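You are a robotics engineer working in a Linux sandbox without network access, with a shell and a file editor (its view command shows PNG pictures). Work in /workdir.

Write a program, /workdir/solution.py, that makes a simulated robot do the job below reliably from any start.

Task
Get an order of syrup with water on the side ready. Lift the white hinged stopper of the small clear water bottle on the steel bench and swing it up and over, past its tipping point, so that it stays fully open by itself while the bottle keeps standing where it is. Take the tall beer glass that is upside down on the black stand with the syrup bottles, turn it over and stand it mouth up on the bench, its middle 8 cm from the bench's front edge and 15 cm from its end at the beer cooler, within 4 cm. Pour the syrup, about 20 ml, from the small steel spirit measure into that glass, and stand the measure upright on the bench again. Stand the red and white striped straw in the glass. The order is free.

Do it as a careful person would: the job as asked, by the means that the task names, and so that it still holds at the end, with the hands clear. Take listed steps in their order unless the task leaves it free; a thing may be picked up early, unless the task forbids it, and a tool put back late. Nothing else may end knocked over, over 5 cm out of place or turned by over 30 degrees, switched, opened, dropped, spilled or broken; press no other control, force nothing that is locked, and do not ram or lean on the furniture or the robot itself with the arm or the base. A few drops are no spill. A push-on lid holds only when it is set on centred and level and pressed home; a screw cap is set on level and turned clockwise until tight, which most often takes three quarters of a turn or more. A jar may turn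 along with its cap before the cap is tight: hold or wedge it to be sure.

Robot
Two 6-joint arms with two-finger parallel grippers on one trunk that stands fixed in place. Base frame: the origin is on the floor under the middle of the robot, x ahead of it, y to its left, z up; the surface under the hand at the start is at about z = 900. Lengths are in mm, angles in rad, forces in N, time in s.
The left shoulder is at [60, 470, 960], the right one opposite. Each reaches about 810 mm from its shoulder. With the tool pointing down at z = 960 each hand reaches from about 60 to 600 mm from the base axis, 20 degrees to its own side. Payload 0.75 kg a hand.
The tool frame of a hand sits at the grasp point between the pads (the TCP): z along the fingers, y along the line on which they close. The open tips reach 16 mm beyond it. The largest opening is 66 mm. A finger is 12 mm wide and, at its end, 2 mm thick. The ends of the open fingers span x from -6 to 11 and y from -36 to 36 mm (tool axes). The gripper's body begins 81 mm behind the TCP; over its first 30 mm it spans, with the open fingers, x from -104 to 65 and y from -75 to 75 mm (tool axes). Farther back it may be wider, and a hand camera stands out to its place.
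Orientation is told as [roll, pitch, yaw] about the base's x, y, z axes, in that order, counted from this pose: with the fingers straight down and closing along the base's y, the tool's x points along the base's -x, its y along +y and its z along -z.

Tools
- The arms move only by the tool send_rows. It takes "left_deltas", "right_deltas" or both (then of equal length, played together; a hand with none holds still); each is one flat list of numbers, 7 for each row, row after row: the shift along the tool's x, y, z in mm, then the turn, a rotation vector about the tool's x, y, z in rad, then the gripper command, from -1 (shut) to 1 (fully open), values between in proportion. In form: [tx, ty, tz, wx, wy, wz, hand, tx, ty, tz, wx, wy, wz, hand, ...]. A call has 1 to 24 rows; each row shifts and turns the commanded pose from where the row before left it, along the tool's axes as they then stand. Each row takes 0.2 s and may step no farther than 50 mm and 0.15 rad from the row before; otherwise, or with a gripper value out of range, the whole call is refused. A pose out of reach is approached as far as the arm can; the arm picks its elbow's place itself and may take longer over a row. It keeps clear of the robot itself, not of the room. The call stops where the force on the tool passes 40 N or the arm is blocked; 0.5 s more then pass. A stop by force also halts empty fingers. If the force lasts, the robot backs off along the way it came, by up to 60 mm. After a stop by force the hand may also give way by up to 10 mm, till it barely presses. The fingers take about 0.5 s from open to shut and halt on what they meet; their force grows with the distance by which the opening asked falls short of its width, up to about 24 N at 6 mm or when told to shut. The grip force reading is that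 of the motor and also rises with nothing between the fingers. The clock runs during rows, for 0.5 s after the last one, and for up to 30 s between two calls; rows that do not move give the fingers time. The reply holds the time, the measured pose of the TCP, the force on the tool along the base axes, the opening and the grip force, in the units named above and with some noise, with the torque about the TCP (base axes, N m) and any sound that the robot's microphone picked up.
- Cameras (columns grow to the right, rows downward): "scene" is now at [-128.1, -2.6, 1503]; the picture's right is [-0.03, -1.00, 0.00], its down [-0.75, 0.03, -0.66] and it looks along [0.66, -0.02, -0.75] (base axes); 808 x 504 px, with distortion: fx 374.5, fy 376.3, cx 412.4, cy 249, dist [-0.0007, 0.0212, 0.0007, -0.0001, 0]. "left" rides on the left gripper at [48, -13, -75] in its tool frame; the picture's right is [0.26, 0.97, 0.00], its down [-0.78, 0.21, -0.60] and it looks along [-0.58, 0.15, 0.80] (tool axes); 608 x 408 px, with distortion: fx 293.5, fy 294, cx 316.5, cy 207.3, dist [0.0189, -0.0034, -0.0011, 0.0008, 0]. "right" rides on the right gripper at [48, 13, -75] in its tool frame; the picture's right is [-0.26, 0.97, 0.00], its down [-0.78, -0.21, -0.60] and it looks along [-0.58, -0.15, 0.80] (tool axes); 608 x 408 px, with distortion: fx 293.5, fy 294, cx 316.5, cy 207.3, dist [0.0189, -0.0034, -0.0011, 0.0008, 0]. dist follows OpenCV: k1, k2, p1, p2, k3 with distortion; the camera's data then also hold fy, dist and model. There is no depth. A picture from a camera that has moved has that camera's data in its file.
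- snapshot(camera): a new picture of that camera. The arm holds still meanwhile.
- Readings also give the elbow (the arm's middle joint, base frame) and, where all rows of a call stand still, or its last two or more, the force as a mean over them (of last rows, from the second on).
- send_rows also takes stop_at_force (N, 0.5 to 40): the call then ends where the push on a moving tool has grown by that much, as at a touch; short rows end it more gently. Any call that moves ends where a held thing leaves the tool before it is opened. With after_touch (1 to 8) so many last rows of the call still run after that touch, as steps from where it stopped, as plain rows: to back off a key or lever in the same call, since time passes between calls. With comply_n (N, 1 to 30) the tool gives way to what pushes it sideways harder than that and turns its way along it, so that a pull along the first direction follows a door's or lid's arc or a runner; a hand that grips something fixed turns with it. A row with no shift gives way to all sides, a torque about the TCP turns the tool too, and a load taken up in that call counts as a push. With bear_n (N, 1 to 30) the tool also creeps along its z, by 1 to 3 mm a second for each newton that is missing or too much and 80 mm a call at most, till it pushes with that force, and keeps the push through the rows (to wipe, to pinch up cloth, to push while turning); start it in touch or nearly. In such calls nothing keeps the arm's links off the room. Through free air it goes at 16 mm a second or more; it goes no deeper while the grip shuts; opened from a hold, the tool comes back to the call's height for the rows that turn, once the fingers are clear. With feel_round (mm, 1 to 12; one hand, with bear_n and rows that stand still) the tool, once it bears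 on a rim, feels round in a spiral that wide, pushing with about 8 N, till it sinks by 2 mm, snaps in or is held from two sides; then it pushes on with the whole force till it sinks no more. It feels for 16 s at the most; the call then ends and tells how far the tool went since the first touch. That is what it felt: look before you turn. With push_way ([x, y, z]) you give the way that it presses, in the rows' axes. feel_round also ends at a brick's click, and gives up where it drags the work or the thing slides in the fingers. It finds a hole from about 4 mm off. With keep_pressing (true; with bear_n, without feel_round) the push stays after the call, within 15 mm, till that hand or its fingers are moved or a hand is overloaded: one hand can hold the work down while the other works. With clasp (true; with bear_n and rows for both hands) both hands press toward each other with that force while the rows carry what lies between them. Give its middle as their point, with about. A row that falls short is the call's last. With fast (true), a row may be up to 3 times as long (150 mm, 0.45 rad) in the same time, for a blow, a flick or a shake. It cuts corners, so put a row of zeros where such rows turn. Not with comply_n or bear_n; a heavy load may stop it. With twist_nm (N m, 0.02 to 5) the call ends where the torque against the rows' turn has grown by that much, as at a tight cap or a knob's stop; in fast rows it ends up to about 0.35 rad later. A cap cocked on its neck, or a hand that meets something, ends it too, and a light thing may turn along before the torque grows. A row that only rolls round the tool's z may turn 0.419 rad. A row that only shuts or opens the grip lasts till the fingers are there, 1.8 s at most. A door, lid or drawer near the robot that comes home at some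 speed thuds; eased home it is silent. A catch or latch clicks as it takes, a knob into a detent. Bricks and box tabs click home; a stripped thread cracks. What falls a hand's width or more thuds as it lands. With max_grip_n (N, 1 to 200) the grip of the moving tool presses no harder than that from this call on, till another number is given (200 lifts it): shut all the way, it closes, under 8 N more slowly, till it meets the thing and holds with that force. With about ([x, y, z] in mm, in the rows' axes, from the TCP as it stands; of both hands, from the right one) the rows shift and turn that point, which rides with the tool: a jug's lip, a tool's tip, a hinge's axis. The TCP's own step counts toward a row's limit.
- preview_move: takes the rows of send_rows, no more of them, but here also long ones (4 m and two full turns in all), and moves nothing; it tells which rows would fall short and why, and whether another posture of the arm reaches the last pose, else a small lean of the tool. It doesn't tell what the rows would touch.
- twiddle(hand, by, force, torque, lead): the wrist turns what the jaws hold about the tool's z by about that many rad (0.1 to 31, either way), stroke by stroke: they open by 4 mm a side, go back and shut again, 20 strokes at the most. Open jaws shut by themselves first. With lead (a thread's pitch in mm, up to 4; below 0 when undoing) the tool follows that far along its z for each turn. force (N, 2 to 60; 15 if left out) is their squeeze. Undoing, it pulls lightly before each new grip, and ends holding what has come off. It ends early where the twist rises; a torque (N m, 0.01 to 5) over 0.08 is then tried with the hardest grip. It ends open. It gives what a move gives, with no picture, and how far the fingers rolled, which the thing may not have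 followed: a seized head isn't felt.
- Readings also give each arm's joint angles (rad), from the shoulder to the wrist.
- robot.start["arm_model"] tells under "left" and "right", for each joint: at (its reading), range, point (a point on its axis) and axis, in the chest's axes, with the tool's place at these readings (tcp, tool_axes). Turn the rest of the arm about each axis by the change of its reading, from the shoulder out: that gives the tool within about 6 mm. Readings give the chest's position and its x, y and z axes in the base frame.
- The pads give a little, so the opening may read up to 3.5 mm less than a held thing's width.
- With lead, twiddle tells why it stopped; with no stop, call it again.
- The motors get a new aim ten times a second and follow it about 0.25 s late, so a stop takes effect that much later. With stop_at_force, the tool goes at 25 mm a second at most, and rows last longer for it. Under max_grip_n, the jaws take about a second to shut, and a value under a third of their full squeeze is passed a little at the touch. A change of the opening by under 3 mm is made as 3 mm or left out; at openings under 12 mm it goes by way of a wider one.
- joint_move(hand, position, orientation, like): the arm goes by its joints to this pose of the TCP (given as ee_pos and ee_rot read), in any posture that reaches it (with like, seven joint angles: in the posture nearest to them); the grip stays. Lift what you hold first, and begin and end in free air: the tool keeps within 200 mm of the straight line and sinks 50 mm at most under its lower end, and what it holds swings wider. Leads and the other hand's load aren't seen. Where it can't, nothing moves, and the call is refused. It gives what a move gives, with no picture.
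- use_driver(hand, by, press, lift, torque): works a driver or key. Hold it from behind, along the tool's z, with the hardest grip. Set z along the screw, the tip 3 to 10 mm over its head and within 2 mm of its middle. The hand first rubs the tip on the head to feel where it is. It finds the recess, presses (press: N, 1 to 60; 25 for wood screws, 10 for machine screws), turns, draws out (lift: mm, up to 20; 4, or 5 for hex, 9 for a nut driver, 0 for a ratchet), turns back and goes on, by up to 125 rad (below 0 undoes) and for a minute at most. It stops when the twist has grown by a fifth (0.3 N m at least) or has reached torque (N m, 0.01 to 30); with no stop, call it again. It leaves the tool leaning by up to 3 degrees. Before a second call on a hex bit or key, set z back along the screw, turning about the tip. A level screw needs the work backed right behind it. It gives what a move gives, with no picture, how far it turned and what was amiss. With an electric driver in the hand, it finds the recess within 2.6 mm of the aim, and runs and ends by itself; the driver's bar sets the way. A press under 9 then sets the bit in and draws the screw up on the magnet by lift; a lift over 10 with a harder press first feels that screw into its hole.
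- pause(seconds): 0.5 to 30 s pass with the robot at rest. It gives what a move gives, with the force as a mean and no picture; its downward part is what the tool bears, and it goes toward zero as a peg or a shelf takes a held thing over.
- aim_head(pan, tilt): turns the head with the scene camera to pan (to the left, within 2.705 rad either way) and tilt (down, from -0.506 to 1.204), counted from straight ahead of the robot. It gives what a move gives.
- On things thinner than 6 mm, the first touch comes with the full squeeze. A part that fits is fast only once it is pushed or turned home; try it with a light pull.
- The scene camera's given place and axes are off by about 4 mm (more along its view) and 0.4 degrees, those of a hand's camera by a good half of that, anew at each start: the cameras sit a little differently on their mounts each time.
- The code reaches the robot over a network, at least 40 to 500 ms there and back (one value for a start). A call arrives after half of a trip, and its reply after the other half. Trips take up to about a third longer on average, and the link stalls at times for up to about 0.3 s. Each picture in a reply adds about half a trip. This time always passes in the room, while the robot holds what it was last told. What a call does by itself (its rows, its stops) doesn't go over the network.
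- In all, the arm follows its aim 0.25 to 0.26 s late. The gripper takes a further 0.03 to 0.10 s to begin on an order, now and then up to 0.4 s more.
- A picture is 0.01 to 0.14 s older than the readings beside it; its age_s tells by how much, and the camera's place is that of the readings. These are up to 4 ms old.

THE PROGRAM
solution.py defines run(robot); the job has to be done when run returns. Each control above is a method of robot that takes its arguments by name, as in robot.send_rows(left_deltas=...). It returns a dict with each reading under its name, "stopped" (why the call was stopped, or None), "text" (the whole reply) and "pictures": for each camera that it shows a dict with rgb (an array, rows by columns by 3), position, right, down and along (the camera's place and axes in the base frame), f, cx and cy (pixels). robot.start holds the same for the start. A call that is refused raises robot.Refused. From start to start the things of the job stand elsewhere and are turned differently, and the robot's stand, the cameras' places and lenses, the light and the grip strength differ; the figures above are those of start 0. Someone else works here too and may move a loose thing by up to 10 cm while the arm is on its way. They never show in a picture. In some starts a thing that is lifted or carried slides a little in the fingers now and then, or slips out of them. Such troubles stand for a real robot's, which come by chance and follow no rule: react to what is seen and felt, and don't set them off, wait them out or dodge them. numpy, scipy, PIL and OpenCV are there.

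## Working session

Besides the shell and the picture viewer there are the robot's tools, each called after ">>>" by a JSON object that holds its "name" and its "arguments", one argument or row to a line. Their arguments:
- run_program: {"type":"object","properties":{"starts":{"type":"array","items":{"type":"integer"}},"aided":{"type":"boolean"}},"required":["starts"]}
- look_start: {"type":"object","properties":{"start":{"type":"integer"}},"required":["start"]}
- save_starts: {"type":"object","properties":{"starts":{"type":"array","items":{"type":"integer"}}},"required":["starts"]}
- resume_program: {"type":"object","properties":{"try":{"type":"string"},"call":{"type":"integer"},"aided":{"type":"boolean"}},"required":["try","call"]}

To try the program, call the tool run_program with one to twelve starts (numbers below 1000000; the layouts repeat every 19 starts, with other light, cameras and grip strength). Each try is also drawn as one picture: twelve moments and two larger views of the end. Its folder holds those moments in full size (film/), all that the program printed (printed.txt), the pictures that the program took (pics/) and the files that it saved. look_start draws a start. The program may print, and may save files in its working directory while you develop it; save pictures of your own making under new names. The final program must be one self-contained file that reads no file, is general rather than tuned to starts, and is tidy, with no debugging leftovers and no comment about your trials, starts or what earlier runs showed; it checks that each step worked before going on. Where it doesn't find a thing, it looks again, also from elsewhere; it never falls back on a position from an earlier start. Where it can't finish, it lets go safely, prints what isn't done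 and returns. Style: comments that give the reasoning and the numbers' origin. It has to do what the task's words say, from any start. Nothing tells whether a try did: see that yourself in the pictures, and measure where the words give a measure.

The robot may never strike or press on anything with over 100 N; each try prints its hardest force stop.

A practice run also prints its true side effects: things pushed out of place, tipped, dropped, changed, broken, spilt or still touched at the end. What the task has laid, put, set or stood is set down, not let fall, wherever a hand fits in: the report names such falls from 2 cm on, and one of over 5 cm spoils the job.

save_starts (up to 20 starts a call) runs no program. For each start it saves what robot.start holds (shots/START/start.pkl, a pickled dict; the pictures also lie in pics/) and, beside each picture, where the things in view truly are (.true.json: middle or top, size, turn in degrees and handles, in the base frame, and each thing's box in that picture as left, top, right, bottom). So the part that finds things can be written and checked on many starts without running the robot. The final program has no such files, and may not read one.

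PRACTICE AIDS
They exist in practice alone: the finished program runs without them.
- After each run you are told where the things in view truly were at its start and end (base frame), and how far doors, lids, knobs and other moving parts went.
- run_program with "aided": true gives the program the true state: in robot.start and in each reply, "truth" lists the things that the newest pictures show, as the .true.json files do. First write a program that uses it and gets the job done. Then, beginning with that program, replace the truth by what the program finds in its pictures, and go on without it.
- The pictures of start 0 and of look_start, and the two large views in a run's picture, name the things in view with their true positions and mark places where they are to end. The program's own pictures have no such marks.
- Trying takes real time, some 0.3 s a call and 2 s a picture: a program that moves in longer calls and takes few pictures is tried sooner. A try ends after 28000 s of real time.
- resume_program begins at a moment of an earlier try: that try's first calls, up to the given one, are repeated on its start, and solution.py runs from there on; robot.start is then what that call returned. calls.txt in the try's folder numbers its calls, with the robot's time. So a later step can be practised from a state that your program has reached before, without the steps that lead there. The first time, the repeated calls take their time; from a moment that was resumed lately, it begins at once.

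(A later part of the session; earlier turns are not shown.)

```bash
cd /workdir/dev; cat parts/d_stopper.py parts/d_straw.py parts/e_room.py parts/e_room_eyes.py
```

```text
# The swing stopper, measured in close pictures: the hinge's height over the bench, and the
# distances from the hinge of the dome's centre and of the red seal.
HINGE_HEIGHT, DOME, SEAL, DOME_RADIUS = 209.0, 42.0, 39.3, 13.0
# One half of the shut stopper's wire, from the hinge: toward where it swings, aside, and up.
WIRE = np.array([(0, 20, 33), (0, 22, 0), (14, 18, -14), (30, 0, -24)], float)


def dome_scores(views, hinges, axes):
    """How well a white dome on a red seal shows in the direction of axes from the hinges."""
    angles = np.radians(np.arange(-90, 91, 15))[:, None]
    total = count = 0
    for view in views:
        centres = (hinges + DOME * axes)[:, None]
        sight = unit(centres - view.place)
        aside = unit(cross(sight, axes[:, None]))
        out = np.cos(angles) * cross(aside, sight) + np.sin(angles) * aside
        edge, seen = edge_support(view, centres + DOME_RADIUS * out, cross(sight, out), 0.7)
        lighter = view.sample(view.grey, centres + 10.5 * out) - view.sample(view.grey, centres + 15.5 * out)
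        near_side = np.cos(angles) * cross(aside, axes[:, None]) + np.sin(angles) * aside
        red = view.sample(redness(view), (hinges + SEAL * axes)[:, None] + 13.7 * near_side)
        total += ((edge + np.tanh(lighter / 0.3) + 2 * np.tanh(red / 0.25)) * seen).mean(1) / 4
        count += seen.mean(1)
    return total / np.maximum(count, 0.6 * min(len(views), 4))


def find_hinge(views, places, axis=UP):
    """The hinge among these places, for a stopper that points along axis, and the match's score."""
    return best_place(lambda hinges, _: dome_scores(views, hinges, axis + 0 * hinges), places)


def find_swing(views, hinge):
    """The level direction in which the stopper swings: its wire's lever points that way."""
    shares = np.linspace(0.1, 0.9, 9)[:, None, None]
    points = (WIRE[:-1] + shares * np.diff(WIRE, axis=0)).reshape(-1, 3)
    tangents = np.tile(unit(np.diff(WIRE, axis=0)), (9, 1))
    yaws, scores = np.arange(0, 360, 2.0), 0
    for side in (-1, 1):
        frames = np.array([[heading(yaw), side * heading(yaw + 90), UP] for yaw in yaws])
        for view in views:
            scores += edge_support(view, hinge + points @ frames, tangents @ frames, 1.0)[0].mean(1)
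    return heading(yaws[uniform_filter1d(scores, 5, mode="wrap").argmax()])


def swung(swing, angle):
    """The turn of the stopper at an opening angle in degrees."""
    return turn(cross(UP, swing) * np.radians(angle))


def find_opening(views, hinge, swing):
    """The stopper's opening angle, its hinge and the match's score. The bottle may have crept a little."""
    angles = np.arange(-10, 140, 2.0)
    axes = np.array([swung(swing, angle) @ UP for angle in angles])
    hinges = hinge + level_grid(-9, 10, -6, 7, 1.5, 0.0).reshape(-1, 3)
    # Near the shut position a shift looks like a turn, so the smaller shift is preferred.
    scores = np.array([dome_scores(views, place + 0 * axes, axes) - 0.003 * np.linalg.norm(place - hinge)
                       for place in hinges])
    i, j = np.unravel_index(scores.argmax(), scores.shape)
    return angles[j], hinges[i], scores[i, j]


def find_stopper(views, places, hinge, swing, opening):
    """The same for a bottle that may have been moved to any of these places, shut or as open as before."""
    found = [(angle, *find_hinge(views, places, swung(swing, angle) @ UP)) for angle in {0.0, opening}]
    unmoved = find_opening(views, hinge, swing)
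    if unmoved[0] >= 30:  # short of that, its wire pulls it shut
        found.append(unmoved)
    return max(found, key=lambda match: match[2] + 0.05 * (match is unmoved))



def redness(view):
    """Red and blue beyond green, as a share of the picture's brightness. Warm light doesn't count."""
    if "red" not in view.fields:
        rgb, free = cv2.GaussianBlur(view.rgb.astype(np.float32) + 1, (0, 0), 0.6), view.free > 0
        rgb /= np.median(rgb[free] / rgb[free][:, 1:2], axis=0)  # the colour cast
        view.fields["red"] = rgb @ np.float32([1, -2, 1]) / np.percentile(rgb[free][:, 1], 70).astype(np.float32)
    return view.fields["red"]


def pinkness(ridge, red):
    """From 0 to 1. The stripes blur to a ridge of 0.1 to 0.3; what is plain red has 0.8 and more."""
    return np.clip(np.tanh(ridge / 0.1), 0, 1) * np.clip(4 - 5 * red, 0, 1)


def straw_scores(views, middles, ways):
    """How much of each of these straight straws shows as a thin pink line (0 to 1)."""
    points = middles[:, None] + np.arange(-97.5, 98, 3)[:, None] * ways[:, None]
    total = count = 0
    for view in views:
        aside = unit(cross(middles - view.place, ways))[:, None]
        # Three steps along are one stripe; three steps across are the straw's width.
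        red = [uniform_filter1d(view.sample(redness(view), points + k * aside), 3) for k in (-8, -2, 0, 2, 8)]
        seen, middle = view.sample(view.free, points), sum(red[1:4]) / 3
        total += (pinkness(middle - np.maximum(red[0], red[4]), middle) * seen).mean(1)
        count += 0.3 + 0.7 * seen.mean(1)  # what is hidden counts a little against a guess
    return total / count


def fit_straw(views, place, starts, steps):
    """Refines the best of the starts; place turns a list of such values into middles and ways."""
    starts = np.array(starts, float)
    first = starts[straw_scores(views, *place(starts)).argmax()]
    best, score = climb(lambda values: straw_scores(views, *place(values[None]))[0], first, steps)
    middles, ways = place(best[None])
    return middles[0], ways[0], score


def find_lying_straw(views, corner):
    """The middle and direction of the straw on the bench (it may overhang), and the match's score."""
    grid = level_grid(corner[0] - 100, corner[0] + 390, corner[1] - 900, corner[1] + 40, 2.0, TOP + STRAW.radii[0])
    pink = 0
    for view in views:
        red = cv2.GaussianBlur(view.sample(redness(view), grid), (0, 0), 1.0)
        pink += pinkness(red - cv2.morphologyEx(red, cv2.MORPH_OPEN, np.ones((9, 9))), red) * view.sample(view.free, grid)
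    starts = []
    for yaw in np.arange(0, 180, 1.5):
        reach = np.rint(49 * heading(yaw)[1::-1]).astype(int)
        line = cv2.line(np.zeros((99, 99), np.float32), (49 - reach).tolist(), (49 + reach).tolist(), 1.0)
        match = cv2.filter2D(pink, -1, line, borderType=cv2.BORDER_CONSTANT)[50:-50, 50:-50]
        starts.append([*grid[50:-50, 50:-50][np.unravel_index(match.argmax(), match.shape)][:2], yaw])

    def place(values):
        middles = np.clip(values[:, :2], [corner[0], -np.inf], [np.inf, corner[1]])  # or it would have fallen
        return np.c_[middles, np.full(len(values), TOP + STRAW.radii[0])], np.array([heading(y) for y in values[:, 2]])

    return fit_straw(views, place, starts, [3, 3, 1])


def find_standing_straw(views, glass):
    """The middle and direction of a straw that stands in the glass, and the match's score."""
    def place(values):  # where it meets the floor and where it passes the mouth
        feet, tops = (v / np.maximum(1, np.linalg.norm(v, axis=1, keepdims=True) / reach)
                      for v, reach in ((values[:, :2], 21), (values[:, 2:], 26)))
        ways = unit(np.c_[tops - feet, np.full(len(values), GLASS.height - GLASS_FLOOR)])
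        return glass + np.c_[feet, np.full(len(values), GLASS_FLOOR)] + STRAW.height / 2 * ways, ways

    feet = [(0, 0)] + [radius * heading(yaw)[:2] for radius in (10, 19) for yaw in range(0, 360, 30)]
    return fit_straw(views, place, [(*foot, *23 * heading(yaw)[:2]) for foot in feet for yaw in range(0, 360, 10)], [3] * 4)


def find_held_straw(views, foot, axis, tool):
    """The foot and axis near these of a straw between the pads, and the match's score."""
    def place(values):  # its slide along and across itself, and its turn about the tool's y
        axes = np.array([turn(np.radians(angle) * tool[:, 1]) @ axis for angle in values[:, 2]])
        grips = foot + STRAW.grip * axis + values[:, :1] * axes + values[:, 1:2] * cross(tool[:, 1], axes)
        return grips - (STRAW.grip - STRAW.height / 2) * axes, axes

    starts = [(along, across, angle) for along in (-15, 0, 15) for across in range(-12, 13, 3) for angle in range(-45, 46)]
    middle, axis, score = fit_straw(views, place, starts, [5, 2, 1])
    return middle - STRAW.height / 2 * axis, axis, score


def syrup_shade(view, glass):
    """How much darker the bottom of the glass is than the bench around it, on a log scale."""
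    ring = np.array([heading(yaw) for yaw in range(0, 360, 10)])
    pool = glass + (GLASS_FLOOR + 8) * UP + np.arange(3, 16, 3)[:, None, None] * ring
    return np.median(view.sample(view.grey, glass + 40 * ring[None])) - np.median(view.sample(view.grey, pool))


# --- Keeping clear -------------------------------------------------------------------------

# Space that the arms stay out of, measured in pictures from the bench's front corner at the
# cooler: boxes as (x range, y range, z range), and round things as (x, y, radius, height).
BOXES = {
    "bench": ((0, 720), (-1500, 0), (-900, 0)),
    "stand": ((228, 720), (82, 580), (-900, 0)),
    "hoses": ((-60, 230), (130, 580), (-900, -36)),
    "cooler": ((237, 720), (197, 580), (0, 900)),
    "drip tray": ((82, 255), (220, 490), (20, 78)),
    "taps": ((110, 255), (255, 480), (300, 600)),
    "syrup bottles": ((360, 720), (100, 185), (0, 322)),
    "card reader": ((280, 480), (-150, -55), (0, 62)),
    "back row": ((400, 720), (-1500, -60), (0, 260)),
    "utensils": ((255, 400), (-1500, -480), (0, 35)),
}
POSTS = {
    "syrup bottle": (356, 141, 39, 322),
    "tumbler on the tray": (136, 311, 45, 175),
    "first tumbler": (330, -220, 43, 100),
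    "second tumbler": (330, -320, 43, 100),
    "third tumbler": (330, -420, 43, 100),
}
TRUNK = ((-400, 170), (-700, 700), (0, 840))  # the robot's platform, in the base frame


class Room:
    """Boxes and upright cylinders that the arms keep clear of, as they do of each other."""

    def __init__(self, corner, arms):
        self.arms, self.posts = arms, {}
        self.boxes = {name: np.array(box, float) + corner[:, None] for name, box in BOXES.items()}
        self.boxes["trunk"] = np.array(TRUNK, float)
        for name, (x, y, radius, height) in POSTS.items():
            self.put(name, corner + [x, y, 0], radius, height)

    def put(self, name, place, radius, top, bottom=0.0):
        self.posts[name] = place[:2], radius, TOP + bottom, TOP + top

    def having(self, *post):
        """The room as it would be with a round thing there."""
        room = copy.copy(self)
        room.posts = dict(self.posts)
        room.put(*post)
        return room

    def gaps(self, arm, path, gap, skip=(), **options):
        """Each obstacle's least distance from the arm and its load along a path of joints."""
        balls = np.vstack([arm.balls(joints, gap, **options) for joints in path])
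        centres, radii, gaps = balls[:, :3], balls[:, 3], {}
        skip = (*skip, arm.thing.name) if arm.thing else skip
        for name, box in self.boxes.items():
            if name not in skip:
                gaps[name] = outside(np.maximum(box[:, 0] - centres, centres - box[:, 1]), radii)
        for name, (place, radius, bottom, top) in self.posts.items():
            if name not in skip:
                across = np.linalg.norm(centres[:, :2] - place, axis=1) - radius
                gaps[name] = outside(np.c_[across, np.maximum(bottom - centres[:, 2], centres[:, 2] - top)], radii)
        for other in self.arms.values():
            if other is not arm and "other arm" not in skip:
                hull = other.hull()
                gaps["other arm"] = float(np.min(cdist(centres, hull[:, :3]) - hull[:, 3] - radii[:, None]))
        return gaps

    def clearance(self, *arguments, **options):
        return min(self.gaps(*arguments, **options).values())

    def _is_free(self, arm, start, goal, needs):
        count = int(np.max(np.abs(goal - start) / [0.04, 0.04, 0.05, 0.1, 0.08, 0.15])) + 2
        path = start + (goal - start) * np.linspace(0, 1, count)[:, None]
        return all(gap >= needs[name] for first in range(min(4, count))
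                   for name, gap in self.gaps(arm, path[first::4], arm.gap).items())

    def travel(self, arm, goal):
        """Takes the arm to these joints, by way of one or two other postures if it has to."""
        start, dice, ways = arm.joints, np.random.default_rng(0), [[goal]]
        for spread in np.linspace(0.1, 1.0, 400):
            detour = np.array([0, -0.5, -0.3, 0, 0, 0]) * spread  # back and up is where the room is free
            shares = [[0.5], [0.0], [1.0], [0.0, 1.0], [0.2, 0.8]][dice.integers(5)]
            ways.append([start + (goal - start) * share + detour
                         + spread * dice.normal(0, [0.3, 0.3, 0.4, 0.5, 0.5, 0.4]) for share in shares] + [goal])
        ends = self.gaps(arm, [start, goal], arm.gap)
        # 30 mm covers the arm's trailing at speed; less has to do where the way's ends have less.
        for most in (30.0, 12.0):
            needs = {name: min(most, gap - 0.15 * abs(gap) - 1) for name, gap in ends.items()}
            for way in ways:
                if all(arm.within_limits(joints, 0.02) and abs(joints[0]) < 2 for joints in way) and all(
                        self._is_free(arm, a, b, needs) for a, b in zip([start] + way, way)):
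                    print('      travel', arm.side, len(way), most, 'need %.0f' % min(needs.values()))  #D
                    for joints in way:
                        arm.swing(joints)
                    return
        raise Trouble(f"the {arm.side} arm has no clear way")

    def rate(self, arm, poses, gap, skip=(), near=None, **options):
        """How well the arm passes straight through poses, and its joints on the way.

        The merit is the clearance in mm, up to 30, less something for a nearly straight wrist.
        Without near, both bends of the wrist are tried.
        """
        dense = poses[:1]
        for start, goal in zip(poses, poses[1:]):
            count = int(max(np.linalg.norm(goal[0] - start[0]) / 20, np.linalg.norm(turn_of(goal[1] @ start[1].T)) / 0.2))
            dense += between(start, goal, np.linspace(0, 1, count + 2)[1:])
        best = -np.inf, None
        for first in arm.postures(*poses[0]) if near is None else [near]:
            path = arm.track(dense, first)
            if path:
                bends = np.array(path)[:, 4]
                merit = min(30.0, self.clearance(arm, path, gap, skip, **options))
                merit -= 40 * max(0.0, 0.4 - np.abs(bends).min()) + 2 * (bends[0] < 0)
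                best = max(best, (merit, path), key=lambda pair: pair[0])
        return best


def outside(excess, radii):
    """The least signed distance of balls from a shape, given their excess along its axes."""
    return float(np.min(np.linalg.norm(np.maximum(excess, 0), axis=1) + np.minimum(excess.max(1), 0) - radii))


class Eyes:
    """Takes pictures, places their cameras and marks what the robot itself hides in them."""

    def __init__(self, robot, arms):
        self.robot, self.arms, self.calibration = robot, arms, None

    def take(self, name):
        view = View(name, self.robot.snapshot(camera=name)["pictures"][name])
        if name != "scene":
            # The arm may have crept since its last reading; the picture's own data are newer.
            arm, tool = self.arms[name], view.told_axes @ self.arms[name].mount_axes.T
            view.joints = arm.ideal.solve(view.told_place - tool @ arm.mount_place, tool, arm.reading)
            if view.joints is not None:
                arm.reading = view.joints
            view.joints = arm.reading
        if self.calibration:
            self.calibration.correct(view)
        # To a hand's camera the other arm is mostly behind what it looks at, so it isn't marked.
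        for arm in self.arms.values() if name == "scene" else [self.arms[name]]:
            tcp, tool, joints, _ = arm.chain(arm.joints)
            for side in (-1, 1):
                view.hide(tcp + finger_points(arm.gap, side) @ tool.T)
            if name == "scene":
                view.hide(tcp + HAND_POINTS @ tool.T)
                cube = block_points([(-40, 40)] * 3)  # the links are up to 80 thick
                for a, b in zip([joints[1], joints[2], joints[4]], [joints[2], joints[4], tcp - 140 * tool[:, 2]]):
                    view.hide(np.vstack([a + cube, b + cube]))
        return view
```

```bash
cd /workdir/dev; cat parts/f_job.py parts/g_stopper.py parts/h_glass.py
```

```text
# --- The job -------------------------------------------------------------------------------

# Poses for calibrating, as (place from the bench's corner, yaw, down, roll): they all show the
# bare front of the bench, and between them every joint swings by a radian or so.
SURVEY = {
    "left": [((-80, -20, 210), -70, 40, -75), ((130, -30, 260), -100, 40, -105), ((100, -110, 200), -100, 40, -15),
             ((0, -150, 220), -50, 75, 60), ((-10, -120, 230), -20, 80, 0), ((-70, -180, 230), -40, 20, 165)],
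    "right": [((20, -730, 170), 40, 30, -135), ((130, -560, 260), 100, 20, 105), ((60, -520, 200), 30, 85, 0),
              ((-20, -460, 220), -20, 50, 0), ((-60, -420, 170), 40, 40, -75)],
}
# Where an idle hand waits: clear of the work, with its camera overlooking it.
LOOKOUT = {"left": ((60, -10, 280), -70, 68, 0), "right": ((-5, -460, 245), 68, 48, 0)}
# Further places to look down on while something doesn't show.
SEARCH = [("left", (130, -130, 60)), ("right", (110, -400, 40)), ("left", (220, -220, 60))]
BOTTLE = ("bottle", "neck", "stopper")
# Scores from which a match counts as a sighting: between what the things score and their look-alikes.
SIGHTED = {"stopper": 0.42, "measure": 0.3, "glass": 0.27, "straw": 0.5}
MOVED = 14.0  # a thing that is this far from where it was expected has been moved; less is corrected


def pick_best(options, need, what):
    """Of options that begin with their merit, the best without it."""
    merit, *rest = max(options, key=lambda option: option[0], default=(-np.inf,))
    print('   plan', what, 'merit %.1f' % merit)  #D
    if merit < need:
        raise Trouble(f"there is no clear way to {what}")
    return rest


class Job:
    """The arms, the cameras and the room, and what is known of the things."""

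    def __init__(self, robot):
        self.robot = robot
        self.arms = {side: Arm(robot, side) for side in ("left", "right")}
        self.left, self.right = self.arms["left"], self.arms["right"]
        self.eyes = Eyes(robot, self.arms)
        self.corner = self.room = None
        self.hinge, self.swing, self.opening = None, None, 0.0  # the stopper; its opening is in degrees
        self.measure = self.glass = self.straw = None  # the feet of the first two; the straw's middle and direction
        self.glass_taken = self.glass_up = self.poured = self.syrup_in = self.straw_in = False
        self.unseen = set(SIGHTED)

    def survey(self):
        """Finds the bench, and calibrates the arms and the cameras on it."""
        for pan, tilt in ((0.1, 0.8), (0.0, 0.9), (0.2, 0.7)):
            self.robot.aim_head(pan=pan, tilt=tilt)
            views = self.look("scene")
            self.corner = find_corner(views[0])
            if self.corner is not None:
                break
        else:
            raise Trouble("the bench's corner doesn't show")
        self.map_room(views, 15)  # a margin for what isn't calibrated yet
        self.eyes.calibration = calibration = Calibration(self.arms, views[0], self.corner)
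        for side, arm in self.arms.items():
            arm.jump(arm.joints)
            for shift in ((0, 0, 0), (-20, -25, -15)):
                for place, *angles in SURVEY[side]:
                    postures = [j for j in arm.postures(self.corner + place + shift, aim(*angles)) if j[4] > 0.3]
                    if postures and self.room.clearance(arm, postures[:1], FULL_GAP) > 10:
                        self.room.travel(arm, postures[0])
                        views += self.look(side)
                        calibration.add(views[-1])
                if calibration.count(side) >= 4:
                    break
            else:
                raise Trouble(f"the {side} hand's pictures don't match the bench")
        corner = find_corner(views[0])
        self.corner = self.corner if corner is None else corner
        self.map_room([calibration.correct(view) for view in views], 0)

    def map_room(self, views, margin):
        self.room = Room(self.corner, self.arms)
        self.hinge, score = find_hinge(views, self.bench_places(HINGE_HEIGHT))
        self.swing = find_swing(views, self.hinge)
        self.measure = MEASURE.find(views, self.bench_places())[0]
        self.glass = GLASS.find(views[:1], self.stand_places(), -UP)[0]
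        print('map', self.corner, self.hinge, round(score, 2), self.swing, self.measure, self.glass)  #D
        self.mark(margin)

    def mark(self, margin=0):
        """Enters the loose things in the room. The bottle's sizes are measured in pictures."""
        self.room.put("bottle", self.hinge, 35 + margin, 165)
        self.room.put("neck", self.hinge, 24 + margin, 266)
        dome = self.hinge + DOME * swung(self.swing, self.opening) @ UP
        self.room.put("stopper", dome, 20, dome[2] - TOP + 20, dome[2] - TOP - 20)
        self.room.put("measure", self.measure, 21 + margin, MEASURE.height)
        self.room.put("glass", self.glass, *((45, 215) if self.straw_in else (30 + margin, GLASS.height)))

    def bench_places(self, height=0.0):
        return self.corner + level_grid(10, 380, -650, -10, 3.0, height).reshape(-1, 3)

    def stand_places(self):
        """The free part of the black stand, at the height of the upturned glass's foot."""
        return self.corner + level_grid(235, 340, 85, 190, 3.0, GLASS.height).reshape(-1, 3)

    def glass_places(self):
        """Where the glass can stand: not in the bottle, which looks like it, nor among the tumblers."""
        places = self.bench_places()
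        return places[(places[:, 0] < self.corner[0] + 260) & (np.linalg.norm((places - self.hinge)[:, :2], axis=1) > 55)]

    def off_straw(self, place):
        """How far a place on the bench is from the straw that lies there."""
        if self.straw is None:
            return np.inf
        middle, way = self.straw
        return np.linalg.norm(middle + np.clip((place - middle) @ way, -STRAW.height / 2, STRAW.height / 2) * way - place)

    def look(self, *cameras):
        return [self.eyes.take(name) for name in cameras]

    def reach(self, arm, place, tool):
        merit, path = self.room.rate(arm, [(place, tool)], arm.gap)
        if merit < 3:
            raise Trouble(f"the {arm.side} arm can't get to {np.round(place)}")
        if np.abs(path[0] - arm.joints).max() > 0.05:
            self.room.travel(arm, path[0])

    def point_camera(self, arm, target, distance, yaws, tilts):
        """Brings a hand's camera to look at a place. Tilts are pairs of down and roll."""
        options = []
        for rank, yaw in enumerate(yaws):
            for down, roll in tilts:
                tool = aim(yaw, down, roll)
                # The picture is clear of the fingers 18 degrees off their direction.
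                place = target - tool @ (arm.mount_place + distance * unit(np.array([-0.33, 0.0, 1.0])))
                merit, path = self.room.rate(arm, [(place, tool)], arm.gap)
                if path:
                    options.append((merit - 2 * rank - np.abs(path[0] - arm.joints).max(), path[0]))
        self.room.travel(arm, *pick_best(options, 5, f"look at {np.round(target)}"))

    def park(self):
        for arm in (self.left, self.right, self.left):  # one may be in the other's way at first
            with suppress(Trouble):
                place, *angles = LOOKOUT[arm.side]
                self.reach(arm, self.corner + place, aim(*angles))

    def inspect(self):
        """Finds out how everything stands, with the hands clear of it."""
        self.park()
        views = self.look("scene", "left", "right")
        self.locate(views)
        for side, place in SEARCH:
            if self.unseen:
                arm, target = self.arms[side], self.corner + place
                with suppress(Trouble):
                    self.point_camera(arm, target, 260, yaw_of(target - arm.model_points[1]) + np.array([0, 25, -25]),
                                      [(75, 0), (40, 180)])
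                    views += self.look(side)
                    self.locate(views)
                self.park()

    def locate(self, views):
        """Finds the things in these pictures. One that doesn't show keeps its place as an obstacle."""
        self.unseen = set()

        def sighted(name, score):
            print('   see', name, round(score, 2))  #D
            if score < SIGHTED[name]:
                self.unseen.add(name)
            return name not in self.unseen

        opening, hinge, score = find_stopper(views, self.bench_places(HINGE_HEIGHT), self.hinge, self.swing, self.opening)
        if sighted("stopper", score):
            if opening == 0 and np.linalg.norm(hinge - self.hinge) > MOVED:
                self.swing = find_swing(views, hinge)
            self.opening, self.hinge = opening, hinge
        foot, score = MEASURE.find(views, self.bench_places())
        if sighted("measure", score):
            self.measure = foot
        if self.glass_taken:
            foot, score = GLASS.find(views, self.glass_places())
            self.glass_up = sighted("glass", score)
            self.glass = foot if self.glass_up else self.glass
        self.syrup_in = self.glass_up and syrup_shade(views[0], self.glass) > 0.4
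        self.straw_in = self.glass_up and find_standing_straw(views, self.glass)[2] >= SIGHTED["straw"]
        middle, way, score = find_lying_straw(views, self.corner)
        self.straw = (middle, way) if not self.straw_in and sighted("straw", score) else None
        print('   state', self.opening, self.hinge, self.swing, self.measure, self.glass, self.glass_up, self.straw, self.straw_in, self.syrup_in, self.unseen)  #D
        if self.glass_up: print('   shade %.2f standing straw %.2f' % (syrup_shade(views[0], self.glass), find_standing_straw(views, self.glass)[2]))  #D
        self.mark()

    def check_bottle(self, views):
        hinge, score = find_hinge(views, around(self.hinge, 120), swung(self.swing, self.opening) @ UP)
        print('   hinge', hinge - self.hinge, round(score, 2))  #D
        if score < SIGHTED["stopper"] or np.linalg.norm(hinge - self.hinge) > MOVED:
            raise Trouble("the bottle isn't where it was")
        self.hinge = hinge

    def check_glass(self, views):
        """A hand hides part of the glass now, so another place has to fit clearly better to count."""
        foot, score = GLASS.find(views, self.glass_places())
        print('   check glass', foot - self.glass, round(score, 2), round(GLASS.find(views, around(self.glass, 3))[1], 2))  #D
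        if np.linalg.norm(foot - self.glass) > 8 and score > GLASS.find(views, around(self.glass, 3))[1] + 0.04:
            raise Trouble("the glass isn't where it was")

    def regard(self, arm):
        """Sees how the held thing lies in the fingers; tells whether it has slid since the last time."""
        view, = self.look(arm.side)
        foot, axis = arm.foot, arm.axis
        arm.hold(arm.thing, *arm.thing.in_hand(view, *arm.held(), arm.pose()[1]))
        return np.linalg.norm(arm.foot - foot) > 4 or angle_between(arm.axis, axis) > 4


def pick_up(job, arm, thing, foot, axis, tool):
    """Takes a standing thing from where the hand waits before it, and lifts it a little."""
    arm.set_gap(thing.opening)
    arm.go(*back(thing.grasp(foot, axis, tool), 55), speed=50)
    seen = thing.spot(job.look(arm.side)[0], foot, axis)
    if np.linalg.norm(seen - foot) > MOVED:
        raise Trouble(f"the {thing.name} isn't where it was")
    grasp = thing.grasp(seen, axis, tool)
    arm.line(*back(grasp, 25), 35)
    arm.go(*grasp, speed=25, within=2.5)
    arm.take(thing, seen, axis)
    print('   took', thing.name, arm.gap, tool.T @ (arm.pose()[0] - grasp[0]))  #D
    arm.line(*raised(arm.pose(), 25), 40)


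def withdrawn(pose):
    """Where the open fingers are clear of what they held; never downward, where the robot's platform is."""
    place, tool = back(pose, 70)
    return np.r_[place[:2], max(place[2], pose[0][2] + 10)], tool


def standing_ways(job, arm, place, yaw, drop, lean):
    """Ways to hold the thing so high over this place, as (merit, poses to pass, the last pose)."""
    room, now, tool = job.room, arm.pose(), level(yaw, arm.axis, lean)
    pose = place + drop * UP - tool @ arm.foot, tool
    for height in (30, 180):  # between the other things, or over the glass
        over = raised(pose, height)
        way = [raised(now, max(0.0, over[0][2] - now[0][2])), over, raised(pose, 30)]
        merit, path = room.rate(arm, [now, *way, pose], arm.gap, ("bench",), arm.joints)
        if merit > 0 and room.gaps(arm, path[-1:], FULL_GAP, load=NO_LOAD)["bench"] > 4:
            leaving = room.rate(arm, [pose, withdrawn(pose)], FULL_GAP, ("bench",), path[-1], load=NO_LOAD)[0]
            yield min(merit, leaving) - height / 90 - angle_between(now[1][:, 1], tool[:, 1]) / 30, way, pose


def plan_standing(job, arm, places, yaws):
    """The way to stand the held thing at one of the places, the earlier the better.

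    If it has slid so far that the hand would meet the bench first, it has to lean a little, which
    raises the wrist, or even to drop the last bit.
    """
    options = [(-np.inf,)]
    for drop, lean in ((0, 0), (2, -7), (10, -7), (18, -7), (30, -7)):
        for rank, place in enumerate(places):
            options += [(merit - rank / 2, way, pose, drop)
                        for yaw in yaws for merit, way, pose in standing_ways(job, arm, place, yaw, drop, lean)]
            best = max(option[0] for option in options)
            if best >= 14:
                break
        if best >= -2:
            break
    return pick_best(options, -2, f"stand the {arm.thing.name} on the bench")


def put_down(job, arm, places, yaws):
    """Stands the held thing on the bench and draws the hand back; returns where it stands."""
    job.regard(arm)
    for tries_left in range(4, -1, -1):
        way, last, drop = plan_standing(job, arm, places, yaws)
        print('   stand at', last[0] + last[1] @ arm.foot - job.corner, yaw_of(last[1][:, 2]))  #D
        for pose in way:
            if np.linalg.norm(pose[0] - arm.pose()[0]) > 8:
                arm.line(*pose, 80)
        if job.regard(arm) and tries_left:
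            continue
        felt = arm.touch_down(*last, 20)
        job.regard(arm)
        foot, axis = arm.held()
        print('   down', felt, foot - job.corner, angle_between(axis, UP))  #D
        # It would topple from 20 degrees on; the foot's height shows no better than to 10.
        if felt and angle_between(axis, UP) < 10 and foot[2] < TOP + drop + 10 or not tries_left:
            break
        arm.line(*raised(arm.pose(), 30), 40)
    arm.release()
    arm.line(*withdrawn(arm.pose()), 60)
    return np.r_[foot[:2], TOP]


# --- The stopper ---------------------------------------------------------------------------

FULLY_OPEN = 125.0  # degrees; there it rests against the neck


def pushing_pose(job, angle, slant):
    """The shut right fingers lie across the back of the dome, which is at this opening angle.

    They come along the hinge from the right, or slanted from the front where the reach is short.
    The TCP is 19 behind the dome's axis (13 for the dome, 6 for the finger) and at its height,
    and the tips reach 10 past its middle.
    """
    frame, tool = swung(job.swing, angle), aim(yaw_of(job.swing) - 90 - slant, 0, 180)
    return job.hinge + frame @ (51 * UP - 19 * job.swing - 6 * tool[:, 2]), frame @ tool


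def holding_pose(job, slant):
    """The left fingers hold the neck 22 under the hinge, clear of the stopper's first 70 degrees."""
    tool = aim(yaw_of(job.swing) + 90 + slant, 5)
    return job.hinge - 22 * UP - 3 * tool[:, 2], tool


def open_stopper(job):
    """The wire's snap takes 5 N, which would tip the bottle, so the left hand holds it till then."""
    left, right, room = job.left, job.right, job.room
    first, shut = job.opening - 25, job.opening < 45
    options = []
    for slant in (0, 10, 20, 30):
        poses = [pushing_pose(job, angle, slant) for angle in np.linspace(first, FULLY_OPEN + 10, 9)]
        merit, path = room.rate(right, [back(poses[0], 70)] + poses + [back(poses[-1], 70)], 0, BOTTLE + ("other arm",))
        if path:  # a nearly straight elbow trails and sags more
            options.append((merit - slant / 5 - 30 * max(0.0, 0.8 - np.min(path, 0)[2]), slant, path[0]))
    slant, pusher = pick_best(options, 0, "push the stopper")
    if shut:
        options = []
        for hold_slant in (25, 15, 35, 5, 45):
            hold = holding_pose(job, hold_slant)
            merit, path = room.rate(left, [back(hold, 80), hold], FULL_GAP, BOTTLE + ("other arm",))
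            options.append((merit - abs(hold_slant - 25) / 5, hold_slant, path))
        hold_slant, path = pick_best(options, 0, "hold the bottle")
        room.travel(left, path[0])
    room.travel(right, pusher)
    job.check_bottle(job.look("scene", "right"))
    if shut:
        left.go(*back(holding_pose(job, hold_slant), 50))
        job.check_bottle(job.look("scene", "right"))
        left.go(*holding_pose(job, hold_slant), speed=40)
        if not 38 < left.set_gap(0, 15, 5) < 52:  # the neck is 45 thick there
            raise Trouble(f"the fingers shut to {left.gap} mm, so not on the bottle's neck")
    right.set_gap(0)
    right.go(*back(pushing_pose(job, first, slant), 40))
    right.line(*pushing_pose(job, first, slant), 40)
    angle = first + 15
    right.line(*pushing_pose(job, angle, slant), 25)
    if shut:
        right.sweep([pushing_pose(job, a, slant) for a in angle + (55 - angle) * ease(24)], learn=0)
        left.release()
        left.line(*back(holding_pose(job, hold_slant), 80), 50)
        angle = 55
    right.sweep([pushing_pose(job, a, slant) for a in angle + (FULLY_OPEN + 4 - angle) * ease(24)], learn=0)
    clear = pushing_pose(job, FULLY_OPEN - 13, slant)
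    right.line(*clear, 25)
    right.line(*back(clear, 80), 60)
    right.release()
    job.opening = FULLY_OPEN


# --- The glass -----------------------------------------------------------------------------

GLASS_GOAL = np.array([80.0, -150.0, 0.0])  # from the bench's corner
GLASS_AT_EDGE = [(x, y, 0) for x in (50, 35) for y in (-150, -90, -210)]
FLIP = np.array([-10.0, -30.0, 205.0])      # where there is room to turn it over, above the measure's height


def take_from_stand(job):
    """Takes the glass with the camera underneath, so that this is on top once the glass is turned."""
    arm, room = job.left, job.room
    for yaw, down in ((50, 35), (35, 50), (65, 25)):
        tool = aim(yaw, down)
        with suppress(Trouble):
            job.reach(arm, job.corner + [278, 161, 120] - 110 * tool[:, 2], tool)  # the free part of the stand
        foot, score = GLASS.find(job.look("left"), job.stand_places(), -UP)
        print('   first look', foot - job.glass, round(score, 2))  #D
        if score >= 0.38:  # from so near, it scores about 0.55
            break
    else:
        raise Trouble("the glass doesn't show on the stand")
    job.glass = foot
    job.mark()
    options = []
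    for yaw in range(10, 66, 5):
        grasp = GLASS.grasp(foot, -UP, aim(yaw, -4))  # 4 degrees up suit the wrist once it is turned
        merit, path = room.rate(arm, [back(grasp, 90), grasp, raised(grasp, 25), raised(back(grasp, 110), 65)],
                                GLASS.opening, ("glass",))
        options.append((merit, grasp[1], path))
    tool, path = pick_best(options, -2, "take the glass")
    print('   glass yaw', yaw_of(tool[:, 2]))  #D
    room.travel(arm, path[0])
    job.glass_taken = True
    pick_up(job, arm, GLASS, foot, -UP, tool)
    arm.line(*raised(back(arm.pose(), 110), 40), 100)
    # The wrist keeps its bend on the way out; the half turn is then a roll in free air.
    path = room.rate(arm, [(job.corner + FLIP, aim(10, 0))], arm.gap, near=arm.joints)[1]
    if path:
        room.travel(arm, path[0])
    job.reach(arm, job.corner + FLIP, aim(10, 0, 180))


def take_from_bench(job):
    arm, options = job.left, []
    for yaw in range(-75, 31, 15):
        grasp = GLASS.grasp(job.glass, UP, aim(yaw, 4, 180))
        merit, path = job.room.rate(arm, [back(grasp, 90), grasp, raised(grasp, 30)], GLASS.opening, ("glass",))
        options.append((merit - abs(yaw) / 30, grasp[1], path))
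    tool, path = pick_best(options, 0, "take the glass")
    job.room.travel(arm, path[0])
    pick_up(job, arm, GLASS, job.glass, UP, tool)


def put_glass(job, places):
    """If it has slid in the fingers, it may first have to stand at the edge, which the hand can overhang."""
    at_edge = [place for place in job.corner + GLASS_AT_EDGE if job.off_straw(place) > 32]
    job.glass = put_down(job, job.left, places + at_edge, range(-60, 46, 15))
    job.glass_up = True
    job.mark()


def stand_glass(job):
    if not job.poured and "measure" not in job.unseen:
        make_room(job)
    if job.glass_up:
        take_from_bench(job)
    else:
        take_from_stand(job)
    # If the straw or the measure is in the way, part of the 4 cm that are allowed is used.
    places = [job.corner + GLASS_GOAL + reach * heading(yaw)
              for reach in (0, 15, 28) for yaw in (range(0, 360, 45) if reach else [0])]
    put_glass(job, sorted(places, key=lambda place: -min(job.off_straw(place), 32)))
```

```bash
cd /workdir/dev; cat parts/i_syrup.py parts/j_straw.py parts/k_run.py; cat logger.py; cat build.py; cat sm.py
```

```text
# --- The syrup -----------------------------------------------------------------------------

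MEASURE_PITCH = 33.0  # much flatter, and the hand's camera would touch the bench
# Free places for the measure, from the bench's corner. At the last two the hand overhangs an
# edge, so they will do even when the measure has slid and the hand must lie flat.
MEASURE_PLACES = [(185, -85, 0), (150, -60, 0), (215, -70, 0), (60, -50, 0), (170, -42, 0), (40, -60, 0)]


def measure_grasps(room, arm, foot):
    """Ways to take the measure and lift it over the glass, as (merit, tool axes, joints before it)."""
    options, skip = [(0.0, None, None)], ("measure", "bench", "other arm")
    for yaw in range(-120, 61, 10):
        grasp = MEASURE.grasp(foot, UP, aim(yaw, MEASURE_PITCH))
        merit, path = room.rate(arm, [back(grasp, 75), grasp], MEASURE.opening, skip)
        if merit > 0:
            lift = room.rate(arm, [grasp, raised(grasp, 175)], 25, skip, path[-1])[0]
            options.append((min(merit, lift), grasp[1], path[0]))
    return options


def freedom(job, measure, glass):
    """The clearance with which the hand could take the measure, with it and the glass at these places."""
    room = job.room.having("glass", glass, 32, GLASS.height)
    return max(option[0] for option in measure_grasps(room, job.left, measure))


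def measure_places(job):
    return [place for place in job.corner + MEASURE_PLACES if job.off_straw(place) > 45]


def take_measure(job):
    tool, joints = pick_best(measure_grasps(job.room, job.left, job.measure), 3, "take the measure")
    job.room.travel(job.left, joints)
    if np.linalg.norm(MEASURE.spot(job.look("left")[0], job.measure, UP) - job.measure) > MOVED:
        raise Trouble("the measure isn't where it was")
    pick_up(job, job.left, MEASURE, job.measure, UP, tool)


def put_measure(job, places):
    yaw = yaw_of(job.left.pose(job.left.trail[0])[1][:, 2])
    job.measure = put_down(job, job.left, places, [yaw, *range(-100, 21, 20)])
    job.mark()


def make_room(job):
    """Moves the measure if the hand couldn't get at it once the glass stands in its place."""
    goal = job.corner + GLASS_GOAL
    now = freedom(job, job.measure, goal)
    print('   freedom', now)  #D
    if now < 14:
        places = [place for place in measure_places(job) if freedom(job, place, goal) >= 14]
        if places:
            take_measure(job)
            put_measure(job, places)


def clear_glass(job):
    """Stands the glass aside, where someone has put the measure too close to it."""
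    places = [job.corner + [x, y, 0] for x in (50, 110) for y in (-50, -240, -300)]
    places = [place for place in places if job.off_straw(place) > 32 and freedom(job, job.measure, place) >= 6]
    if not places:
        raise Trouble("there is no clear way to take the measure")
    take_from_bench(job)
    put_glass(job, places)


def pouring_poses(job, yaw, side, tilts):
    """The hand's poses at these tilts, for pouring at side degrees from the fingers' direction.

    The lip stays 8 short of the glass's middle, and sinks as soon as the measure's foot and the
    fingers have swung clear of the rim.
    """
    way, upright = heading(yaw + side), level(yaw, job.left.axis)
    lip = job.left.foot + upright.T @ (MEASURE.height * UP + MEASURE.radii[-1] * way)
    poses = []
    for tilt in tilts:
        tool = turn(cross(UP, way) * np.radians(tilt)) @ upright
        height = GLASS.height + np.interp(tilt, [0, 15, 30, 45, 65], [113, 108, 68, 38, 20])
        poses.append((job.glass + height * UP - 8 * way - tool @ lip, tool))
    return poses


def bring_over_glass(job):
    """Carries the measure upright to where the pouring begins; returns yaw and side for it."""
    arm, now, options = job.left, job.left.pose(), []
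    for yaw, side in ((-10, 45), (-30, 45), (-50, 45), (10, 45), (-50, -45), (-70, -45), (-90, -45)):
        poses = pouring_poses(job, yaw, side, range(0, 121, 15))
        lifted = raised(now, max(0.0, poses[0][0][2] - now[0][2]))
        merit, _ = job.room.rate(arm, [now, lifted] + poses, arm.gap, ("bench",), arm.joints, load=NO_LOAD)
        options.append((merit - angle_between(poses[0][1][:, 1], now[1][:, 1]) / 40, yaw, side, lifted, poses[0]))
    yaw, side, lifted, over = pick_best(options, 0, "pour")
    print('   pour', yaw, side)  #D
    arm.line(*lifted, 70)
    arm.go(*over, speed=80, within=2)
    return yaw, side


def pour_syrup(job):
    arm = job.left
    if freedom(job, job.measure, job.glass) < 6:
        return clear_glass(job)
    take_measure(job)
    job.regard(arm)
    for _ in range(5):
        yaw, side = bring_over_glass(job)
        job.check_glass(job.look("scene", "right"))
        if job.regard(arm):
            continue
        poses = pouring_poses(job, yaw, side, [0, *35 * ease(14)])  # the syrup is still short of the lip there
        arm.sweep(poses)
        if not job.regard(arm):
            break
        arm.sweep(poses[::-1])
    else:
        raise Trouble("the measure keeps sliding in the fingers")
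    arm.sweep(pouring_poses(job, yaw, side, 35 + 80 * ease(36)))
    arm.sweep(pouring_poses(job, yaw, side, [115] * 15))  # 3 s for it to drain
    job.poured = True
    arm.sweep(pouring_poses(job, yaw, side, 115 - 115 * ease(30)))
    put_measure(job, [job.measure] + measure_places(job))


# --- The straw -----------------------------------------------------------------------------

STRAW_FORCE = 8.0  # more would crush the paper
STRAW_DEPTH = GLASS.height - GLASS_FLOOR - 5  # it is let go 5 over the glass's floor


def inserting_poses(job, foot, axis, yaw, depths):
    """The hand's poses for the straw's foot at these depths under the rim; foot and axis are in tool axes.

    The straw passes through the middle of the mouth. It enters at a slant, which spares the arm
    60 of its reach, and straightens so that its foot stays within 9 of the glass's axis.
    """
    poses = []
    for depth in depths:
        slant = min(np.radians(20), np.arctan2(9, depth))
        tool = level(yaw, axis, np.degrees(slant))
        tip = job.glass + (GLASS.height - depth) * UP + max(depth, 0) * np.tan(slant) * heading(yaw)
        poses.append((tip - tool @ foot, tool))
    return poses


def insertion(job, arm, foot, axis):
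    """The best heading for putting the straw in, as (merit, yaw, joints over the glass)."""
    options = [(-np.inf, None, None)]
    for yaw in yaw_of(job.glass - arm.model_points[1]) + np.array([-25, -15, -35, 15, 25, 35]):
        poses = inserting_poses(job, foot, axis, yaw, [-35, 0, 25, 60, 100, STRAW_DEPTH])
        merit, path = job.room.rate(arm, poses + [back(poses[-1], 60)], STRAW.opening, ("other arm",), load=NO_LOAD)
        if path:  # a nearly straight elbow trails and sags more
            options.append((merit - 30 * max(0.0, 0.9 - np.min(path, 0)[2]), yaw, path[0]))
    return max(options, key=lambda option: option[0])


def straw_grasp(middle, axis, lean):
    """The pose with the fingertips on the bench, astride the straw near the end that axis points to."""
    return STRAW.grasp(middle - STRAW.height / 2 * axis, axis, aim(yaw_of(-axis), 90 - lean))


def take_straw(job):
    """Takes it by one end, with whichever hand has the most room for that and for putting it in."""
    (middle, way), options = job.straw, []
    for arm in (job.right, job.left):
        for lean in (0, 15, -15):
            place, tool = straw_grasp(middle, way, lean)
            later = insertion(job, arm, tool.T @ (middle - STRAW.height / 2 * way - place), tool.T @ way)[0]
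            for axis in (way, -way):
                grasp = straw_grasp(middle, axis, lean)
                merit, path = job.room.rate(arm, [raised(grasp, 60), grasp], STRAW.opening, ("bench", "other arm"))
                options.append((min(merit, later + 8) - abs(lean) / 5, arm, axis, lean, path))
    arm, axis, lean, path = pick_best(options, 0, "take the straw")
    print('   straw plan', arm.side, axis, lean)  #D
    job.room.travel(arm, path[0])
    seen, way, score = find_lying_straw(job.look("scene", arm.side), job.corner)
    print('   straw again', seen - middle, way, round(score, 2))  #D
    way *= np.sign(way @ axis)
    if score < SIGHTED["straw"] or np.linalg.norm(seen - middle) > MOVED or angle_between(way, axis) > 10:
        raise Trouble("the straw isn't where it was")
    arm.set_gap(STRAW.opening)
    grasp = straw_grasp(seen, way, lean)
    if grasp[0][0] > job.corner[0] + 5 and grasp[0][1] < job.corner[1] - 5:
        arm.touch_down(*grasp, 8)
    else:  # the end overhangs; only the fingertips meet, so any deeper the straw would be squeezed out
        arm.touch_down(*raised(grasp, -2), 0)
    for _ in range(5):  # the light grip can't drag the tips over the bench, so the hand eases off till they shut
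        if arm.set_gap(0, STRAW_FORCE, 5) <= STRAW.gaps[1]:
            break
        arm.line(*raised(arm.pose(), 0.7), 10, learn=0)
    arm.take(STRAW, seen - STRAW.height / 2 * way, way, STRAW_FORCE)
    arm.line(*raised(arm.pose(), 60), 60)
    return arm


def watch_straw(arm, views):
    """Sees from the side how the straw lies in the fingers; tells whether it has slid."""
    before = arm.foot
    foot, axis, score = find_held_straw(views, *arm.held(), arm.pose()[1])
    print('   watch', foot - arm.held()[0], angle_between(axis, arm.held()[1]), round(score, 2), arm.robot.T.get('paper straw', {}).get('centre'))  #D
    if score >= SIGHTED["straw"]:
        arm.hold(STRAW, foot, axis)
    return np.linalg.norm(arm.foot - before) > 10


def stand_straw(job):
    """The holding hand hides the straw from its own camera and the scene's, so the other hand watches."""
    arm = take_straw(job)
    watcher, side = (job.left, -1) if arm is job.right else (job.right, 1)
    yaw, joints = pick_best([insertion(job, arm, arm.foot, arm.axis)], -5, "put the straw in")
    job.room.travel(arm, joints)
    with suppress(Trouble):  # its lookout shows the straw too, only less squarely
        job.point_camera(watcher, job.glass + 190 * UP, 290, yaw + side * np.array([90, 70, 110, 50]), [(15, 180), (50, 0)])
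    for _ in range(5):
        views = job.look(watcher.side, "scene")
        slid = watch_straw(arm, views[:1])
        job.check_glass(views)
        arm.go(*inserting_poses(job, arm.foot, arm.axis, yaw, [-20])[0], speed=40, within=2)
        if slid:
            continue
        poses = inserting_poses(job, arm.foot, arm.axis, yaw, -20 + (STRAW_DEPTH + 20) * ease(28))
        arm.sweep(poses)
        watch_straw(arm, job.look(watcher.side))
        if np.linalg.norm((arm.held()[0] - job.glass)[:2]) < GLASS.radii[0]:
            break
        arm.sweep(poses[::-1])
    else:
        raise Trouble("the straw doesn't go into the glass")
    arm.release(STRAW.opening)
    arm.line(*back(arm.pose(), 60), 50)
    arm.release()
    job.straw_in = True


# --- The whole order -----------------------------------------------------------------------

TRIES = 5


def put_back(job, arm):
    """Takes the held thing back the way it came, higher by as much as it has slid down."""
    if arm.thing is not STRAW:
        job.regard(arm)
    tcp, tool = arm.pose(arm.trail[0])
    higher = max(0.0, (arm.origin - tcp - tool @ arm.foot)[2])
    for joints in arm.trail[:0:-1]:
        if np.linalg.norm(arm.pose(joints)[0] - tcp) > 15:
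            over = arm.solve(*raised(arm.pose(joints), higher), joints)
            arm.swing(joints if over is None else over)
    arm.touch_down(tcp + higher * UP, tool, 20)


def let_go(job, arm):
    """Puts down what the hand holds, and draws the hand out from among the things."""
    with suppress(Trouble):
        if arm.thing is MEASURE:
            put_measure(job, [job.measure] + measure_places(job))
        elif arm.thing is GLASS and arm.held()[1][2] > 0.5:
            put_glass(job, [])
    if arm.thing:
        put_back(job, arm)
    if arm.gap > 1.5:  # shut fingers may lie against the stopper, and are opened only once they are out
        arm.release(min(arm.gap + 30, FULL_GAP))
    if job.room.clearance(arm, [arm.joints], arm.gap) < 25:
        with suppress(Trouble):
            arm.line(*back(arm.pose(), 70), 50)
    arm.release()


def to_do(job):
    """What isn't so yet, each with the step that can bring it about as things stand, if there is one."""
    stopper, measure, straw = (name not in job.unseen for name in ("stopper", "measure", "straw"))
    # 32 of the 40 allowed leave 8 for errors in the corner and the glass. The stopper shows to 3 degrees.
    placed = job.glass_up and np.linalg.norm(job.glass - job.corner - GLASS_GOAL) < 32
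    goals = [("the bottle's stopper is fully open", stopper and job.opening >= FULLY_OPEN - 7, stopper and open_stopper),
             ("the glass stands mouth up in its place", placed, stand_glass),
             ("the syrup is in the glass", job.poured and job.syrup_in,
              job.glass_up and measure and not job.straw_in and pour_syrup),
             ("the measure stands upright on the bench", measure, None),
             ("the straw stands in the glass", job.straw_in, job.glass_up and straw and stand_straw)]
    return [(goal, step) for goal, met, step in goals if not met]


def run(robot):
    """Looks, does the first thing that is still to be done, and looks again.

    So each step is checked before the next, and what someone has moved meanwhile is put right.
    """
    robot = _Log(robot)  #D
    job = Job(robot)
    tries = Counter()
    try:
        job.survey()
        while True:
            robot.tag = 'inspect'  #D
            job.inspect()
            _save(job)  #D
            steps = [step for _, step in to_do(job) if step and tries[step] < TRIES]
            if not steps:
                break
            tries[steps[0]] += 1
            robot.tag = steps[0].__name__; print('STEP', robot.tag, robot.last['time_s'])  #D
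            try:
                steps[0](job)
            except (Trouble, robot.Refused) as trouble:
                print(f"Breaking off {steps[0].__name__}: {trouble}.")
                for arm in job.arms.values():
                    let_go(job, arm)
            job.mark()
    except (Trouble, robot.Refused) as trouble:
        print(f"Giving up: {trouble}.")
    missing = [goal for goal, _ in to_do(job)]
    print("Not done: " + "; ".join(missing) + "." if missing else "The order is ready.")
# ---- development only: logs every call, saves and loads states ----
import pickle as _pk, time, sys
np.set_printoptions(precision=2, suppress=True, linewidth=200)
_print = print
def print(*a, **k):
    with open('dbg.txt', 'a') as f: _print(*a, file=f)
    if str(a[0]).startswith(('Break', 'Giving', 'Not done', 'The order')): _print(*a)
class _Log:
    def __init__(s, robot, calls=0):
        s._r = robot; s.Refused = robot.Refused; s.start = robot.start; s.tag = ''; s.calls = calls; s.T = {}; s.last = None
        s._add('start', {}, robot.start)
    def _add(s, name, kw, r):
        e = dict(name=name, kw=kw, tag=s.tag, r={k: v for k, v in r.items() if k != 'text' or name in ('preview_move',) or r.get('stopped')})
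        if 'pictures' in r:
            e['r']['pictures'] = {c: {k: v for k, v in p.items() if k != 'rgb'} for c, p in r['pictures'].items()}
        for t in r.get('truth', []): s.T[t['name']] = t
        if 'left_force' in r: s.last = r
        with open('log.pkl', 'ab') as f: _pk.dump(e, f)
    def __getattr__(s, name):
        def call(**kw):
            r = getattr(s._r, name)(**kw); s.calls += 1; s._add(name, kw, r); return r
        return call
class _P(_pk.Pickler):
    def persistent_id(s, o):
        if isinstance(o, type) and globals().get(o.__name__) is o and o.__module__ == __name__: return o.__name__
        if isinstance(o, _Log): return 'robot'
def _save(job):
    with open('state_%d.pkl' % job.robot.calls, 'wb') as f: _P(f).dump((job, job.robot.T))
    print('saved at call', job.robot.calls)
def _load(robot, path):
    class U(_pk.Unpickler):
        def persistent_load(s, name): return robot if name == 'robot' else globals()[name]
    job, T = U(open(path, 'rb')).load(); robot.T = {**T, **robot.T}
    return job
def _resume(robot, calls, path):
    robot = _Log(robot, calls); job = _load(robot, '/workdir/runs/' + path); robot.tag = 'resumed'
    r = robot.pause(seconds=0.5)
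    for arm in job.arms.values():
        arm.read(r); arm.command = arm._command_for(arm.joints)
    return job
# usage: build.py [--final] [dev-tail.py ...]  -> writes /workdir/solution.py
import glob,sys
args=sys.argv[1:]
src=''.join(open(f).read() for f in sorted(glob.glob('/workdir/dev/parts/*.py')))
if '--final' in args:
    args.remove('--final'); src=''.join(l for l in src.splitlines(True) if not l.rstrip().endswith('#D'))
for f in args: src+='\n\n'+open(f).read()
open('/workdir/solution.py','w').write(src)
compile(src,'solution','exec'); print(len(src.splitlines()),'lines')
import sys,glob,re
for d in sorted(glob.glob(f'/workdir/runs/{sys.argv[1]}*')):
    L=open(d+('/dbg.txt' if glob.glob(d+'/dbg.txt') else '/printed.txt')).read().splitlines(); out=[]
    for l in L:
        if l.startswith(('Breaking','Giving','Not done','Traceback')): out.append(l[:110])
        m=re.match(r'\s+in hand (\w+) \[(.*)\] (\S+) (\S+)',l)
        if m:
            v=[float(x) for x in m[2].split()]
            if abs(v[0])>6 or abs(v[2])>6 or abs(v[3])>4.5 or float(m[3])<.22: out.append('%s(%.0f,%.0f,%.0f°)%s/%s'%(m[1][0],v[0],v[2],v[3],m[3],m[4]))
        m=re.match(r'\s+watch \[(.*?)\] (\S+) (\S+)',l)
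        if m and (float(m[2])>3 or float(m[3])<.6): out.append('straw %.0f° %s'%(float(m[2]),m[3]))
        m=re.match(r'\s+first look \[(.*?)\] (\S+)',l)
        if m: out.append('fl'+m[2])
        m=re.match(r'\s+took glass (\S+)',l)
        if m: out.append('gap'+m[1])
    sc={}
    for l in L:
        m=re.match(r'\s+see (\w+) (\S+)',l)
        if m: sc.setdefault(m[1],[]).append(float(m[2]))
    print(d.split('/')[-1],' '.join('%s%.2f'%(k[:2]+k[-1],min(v)) for k,v in sc.items()),'|',' '.join(out))
```

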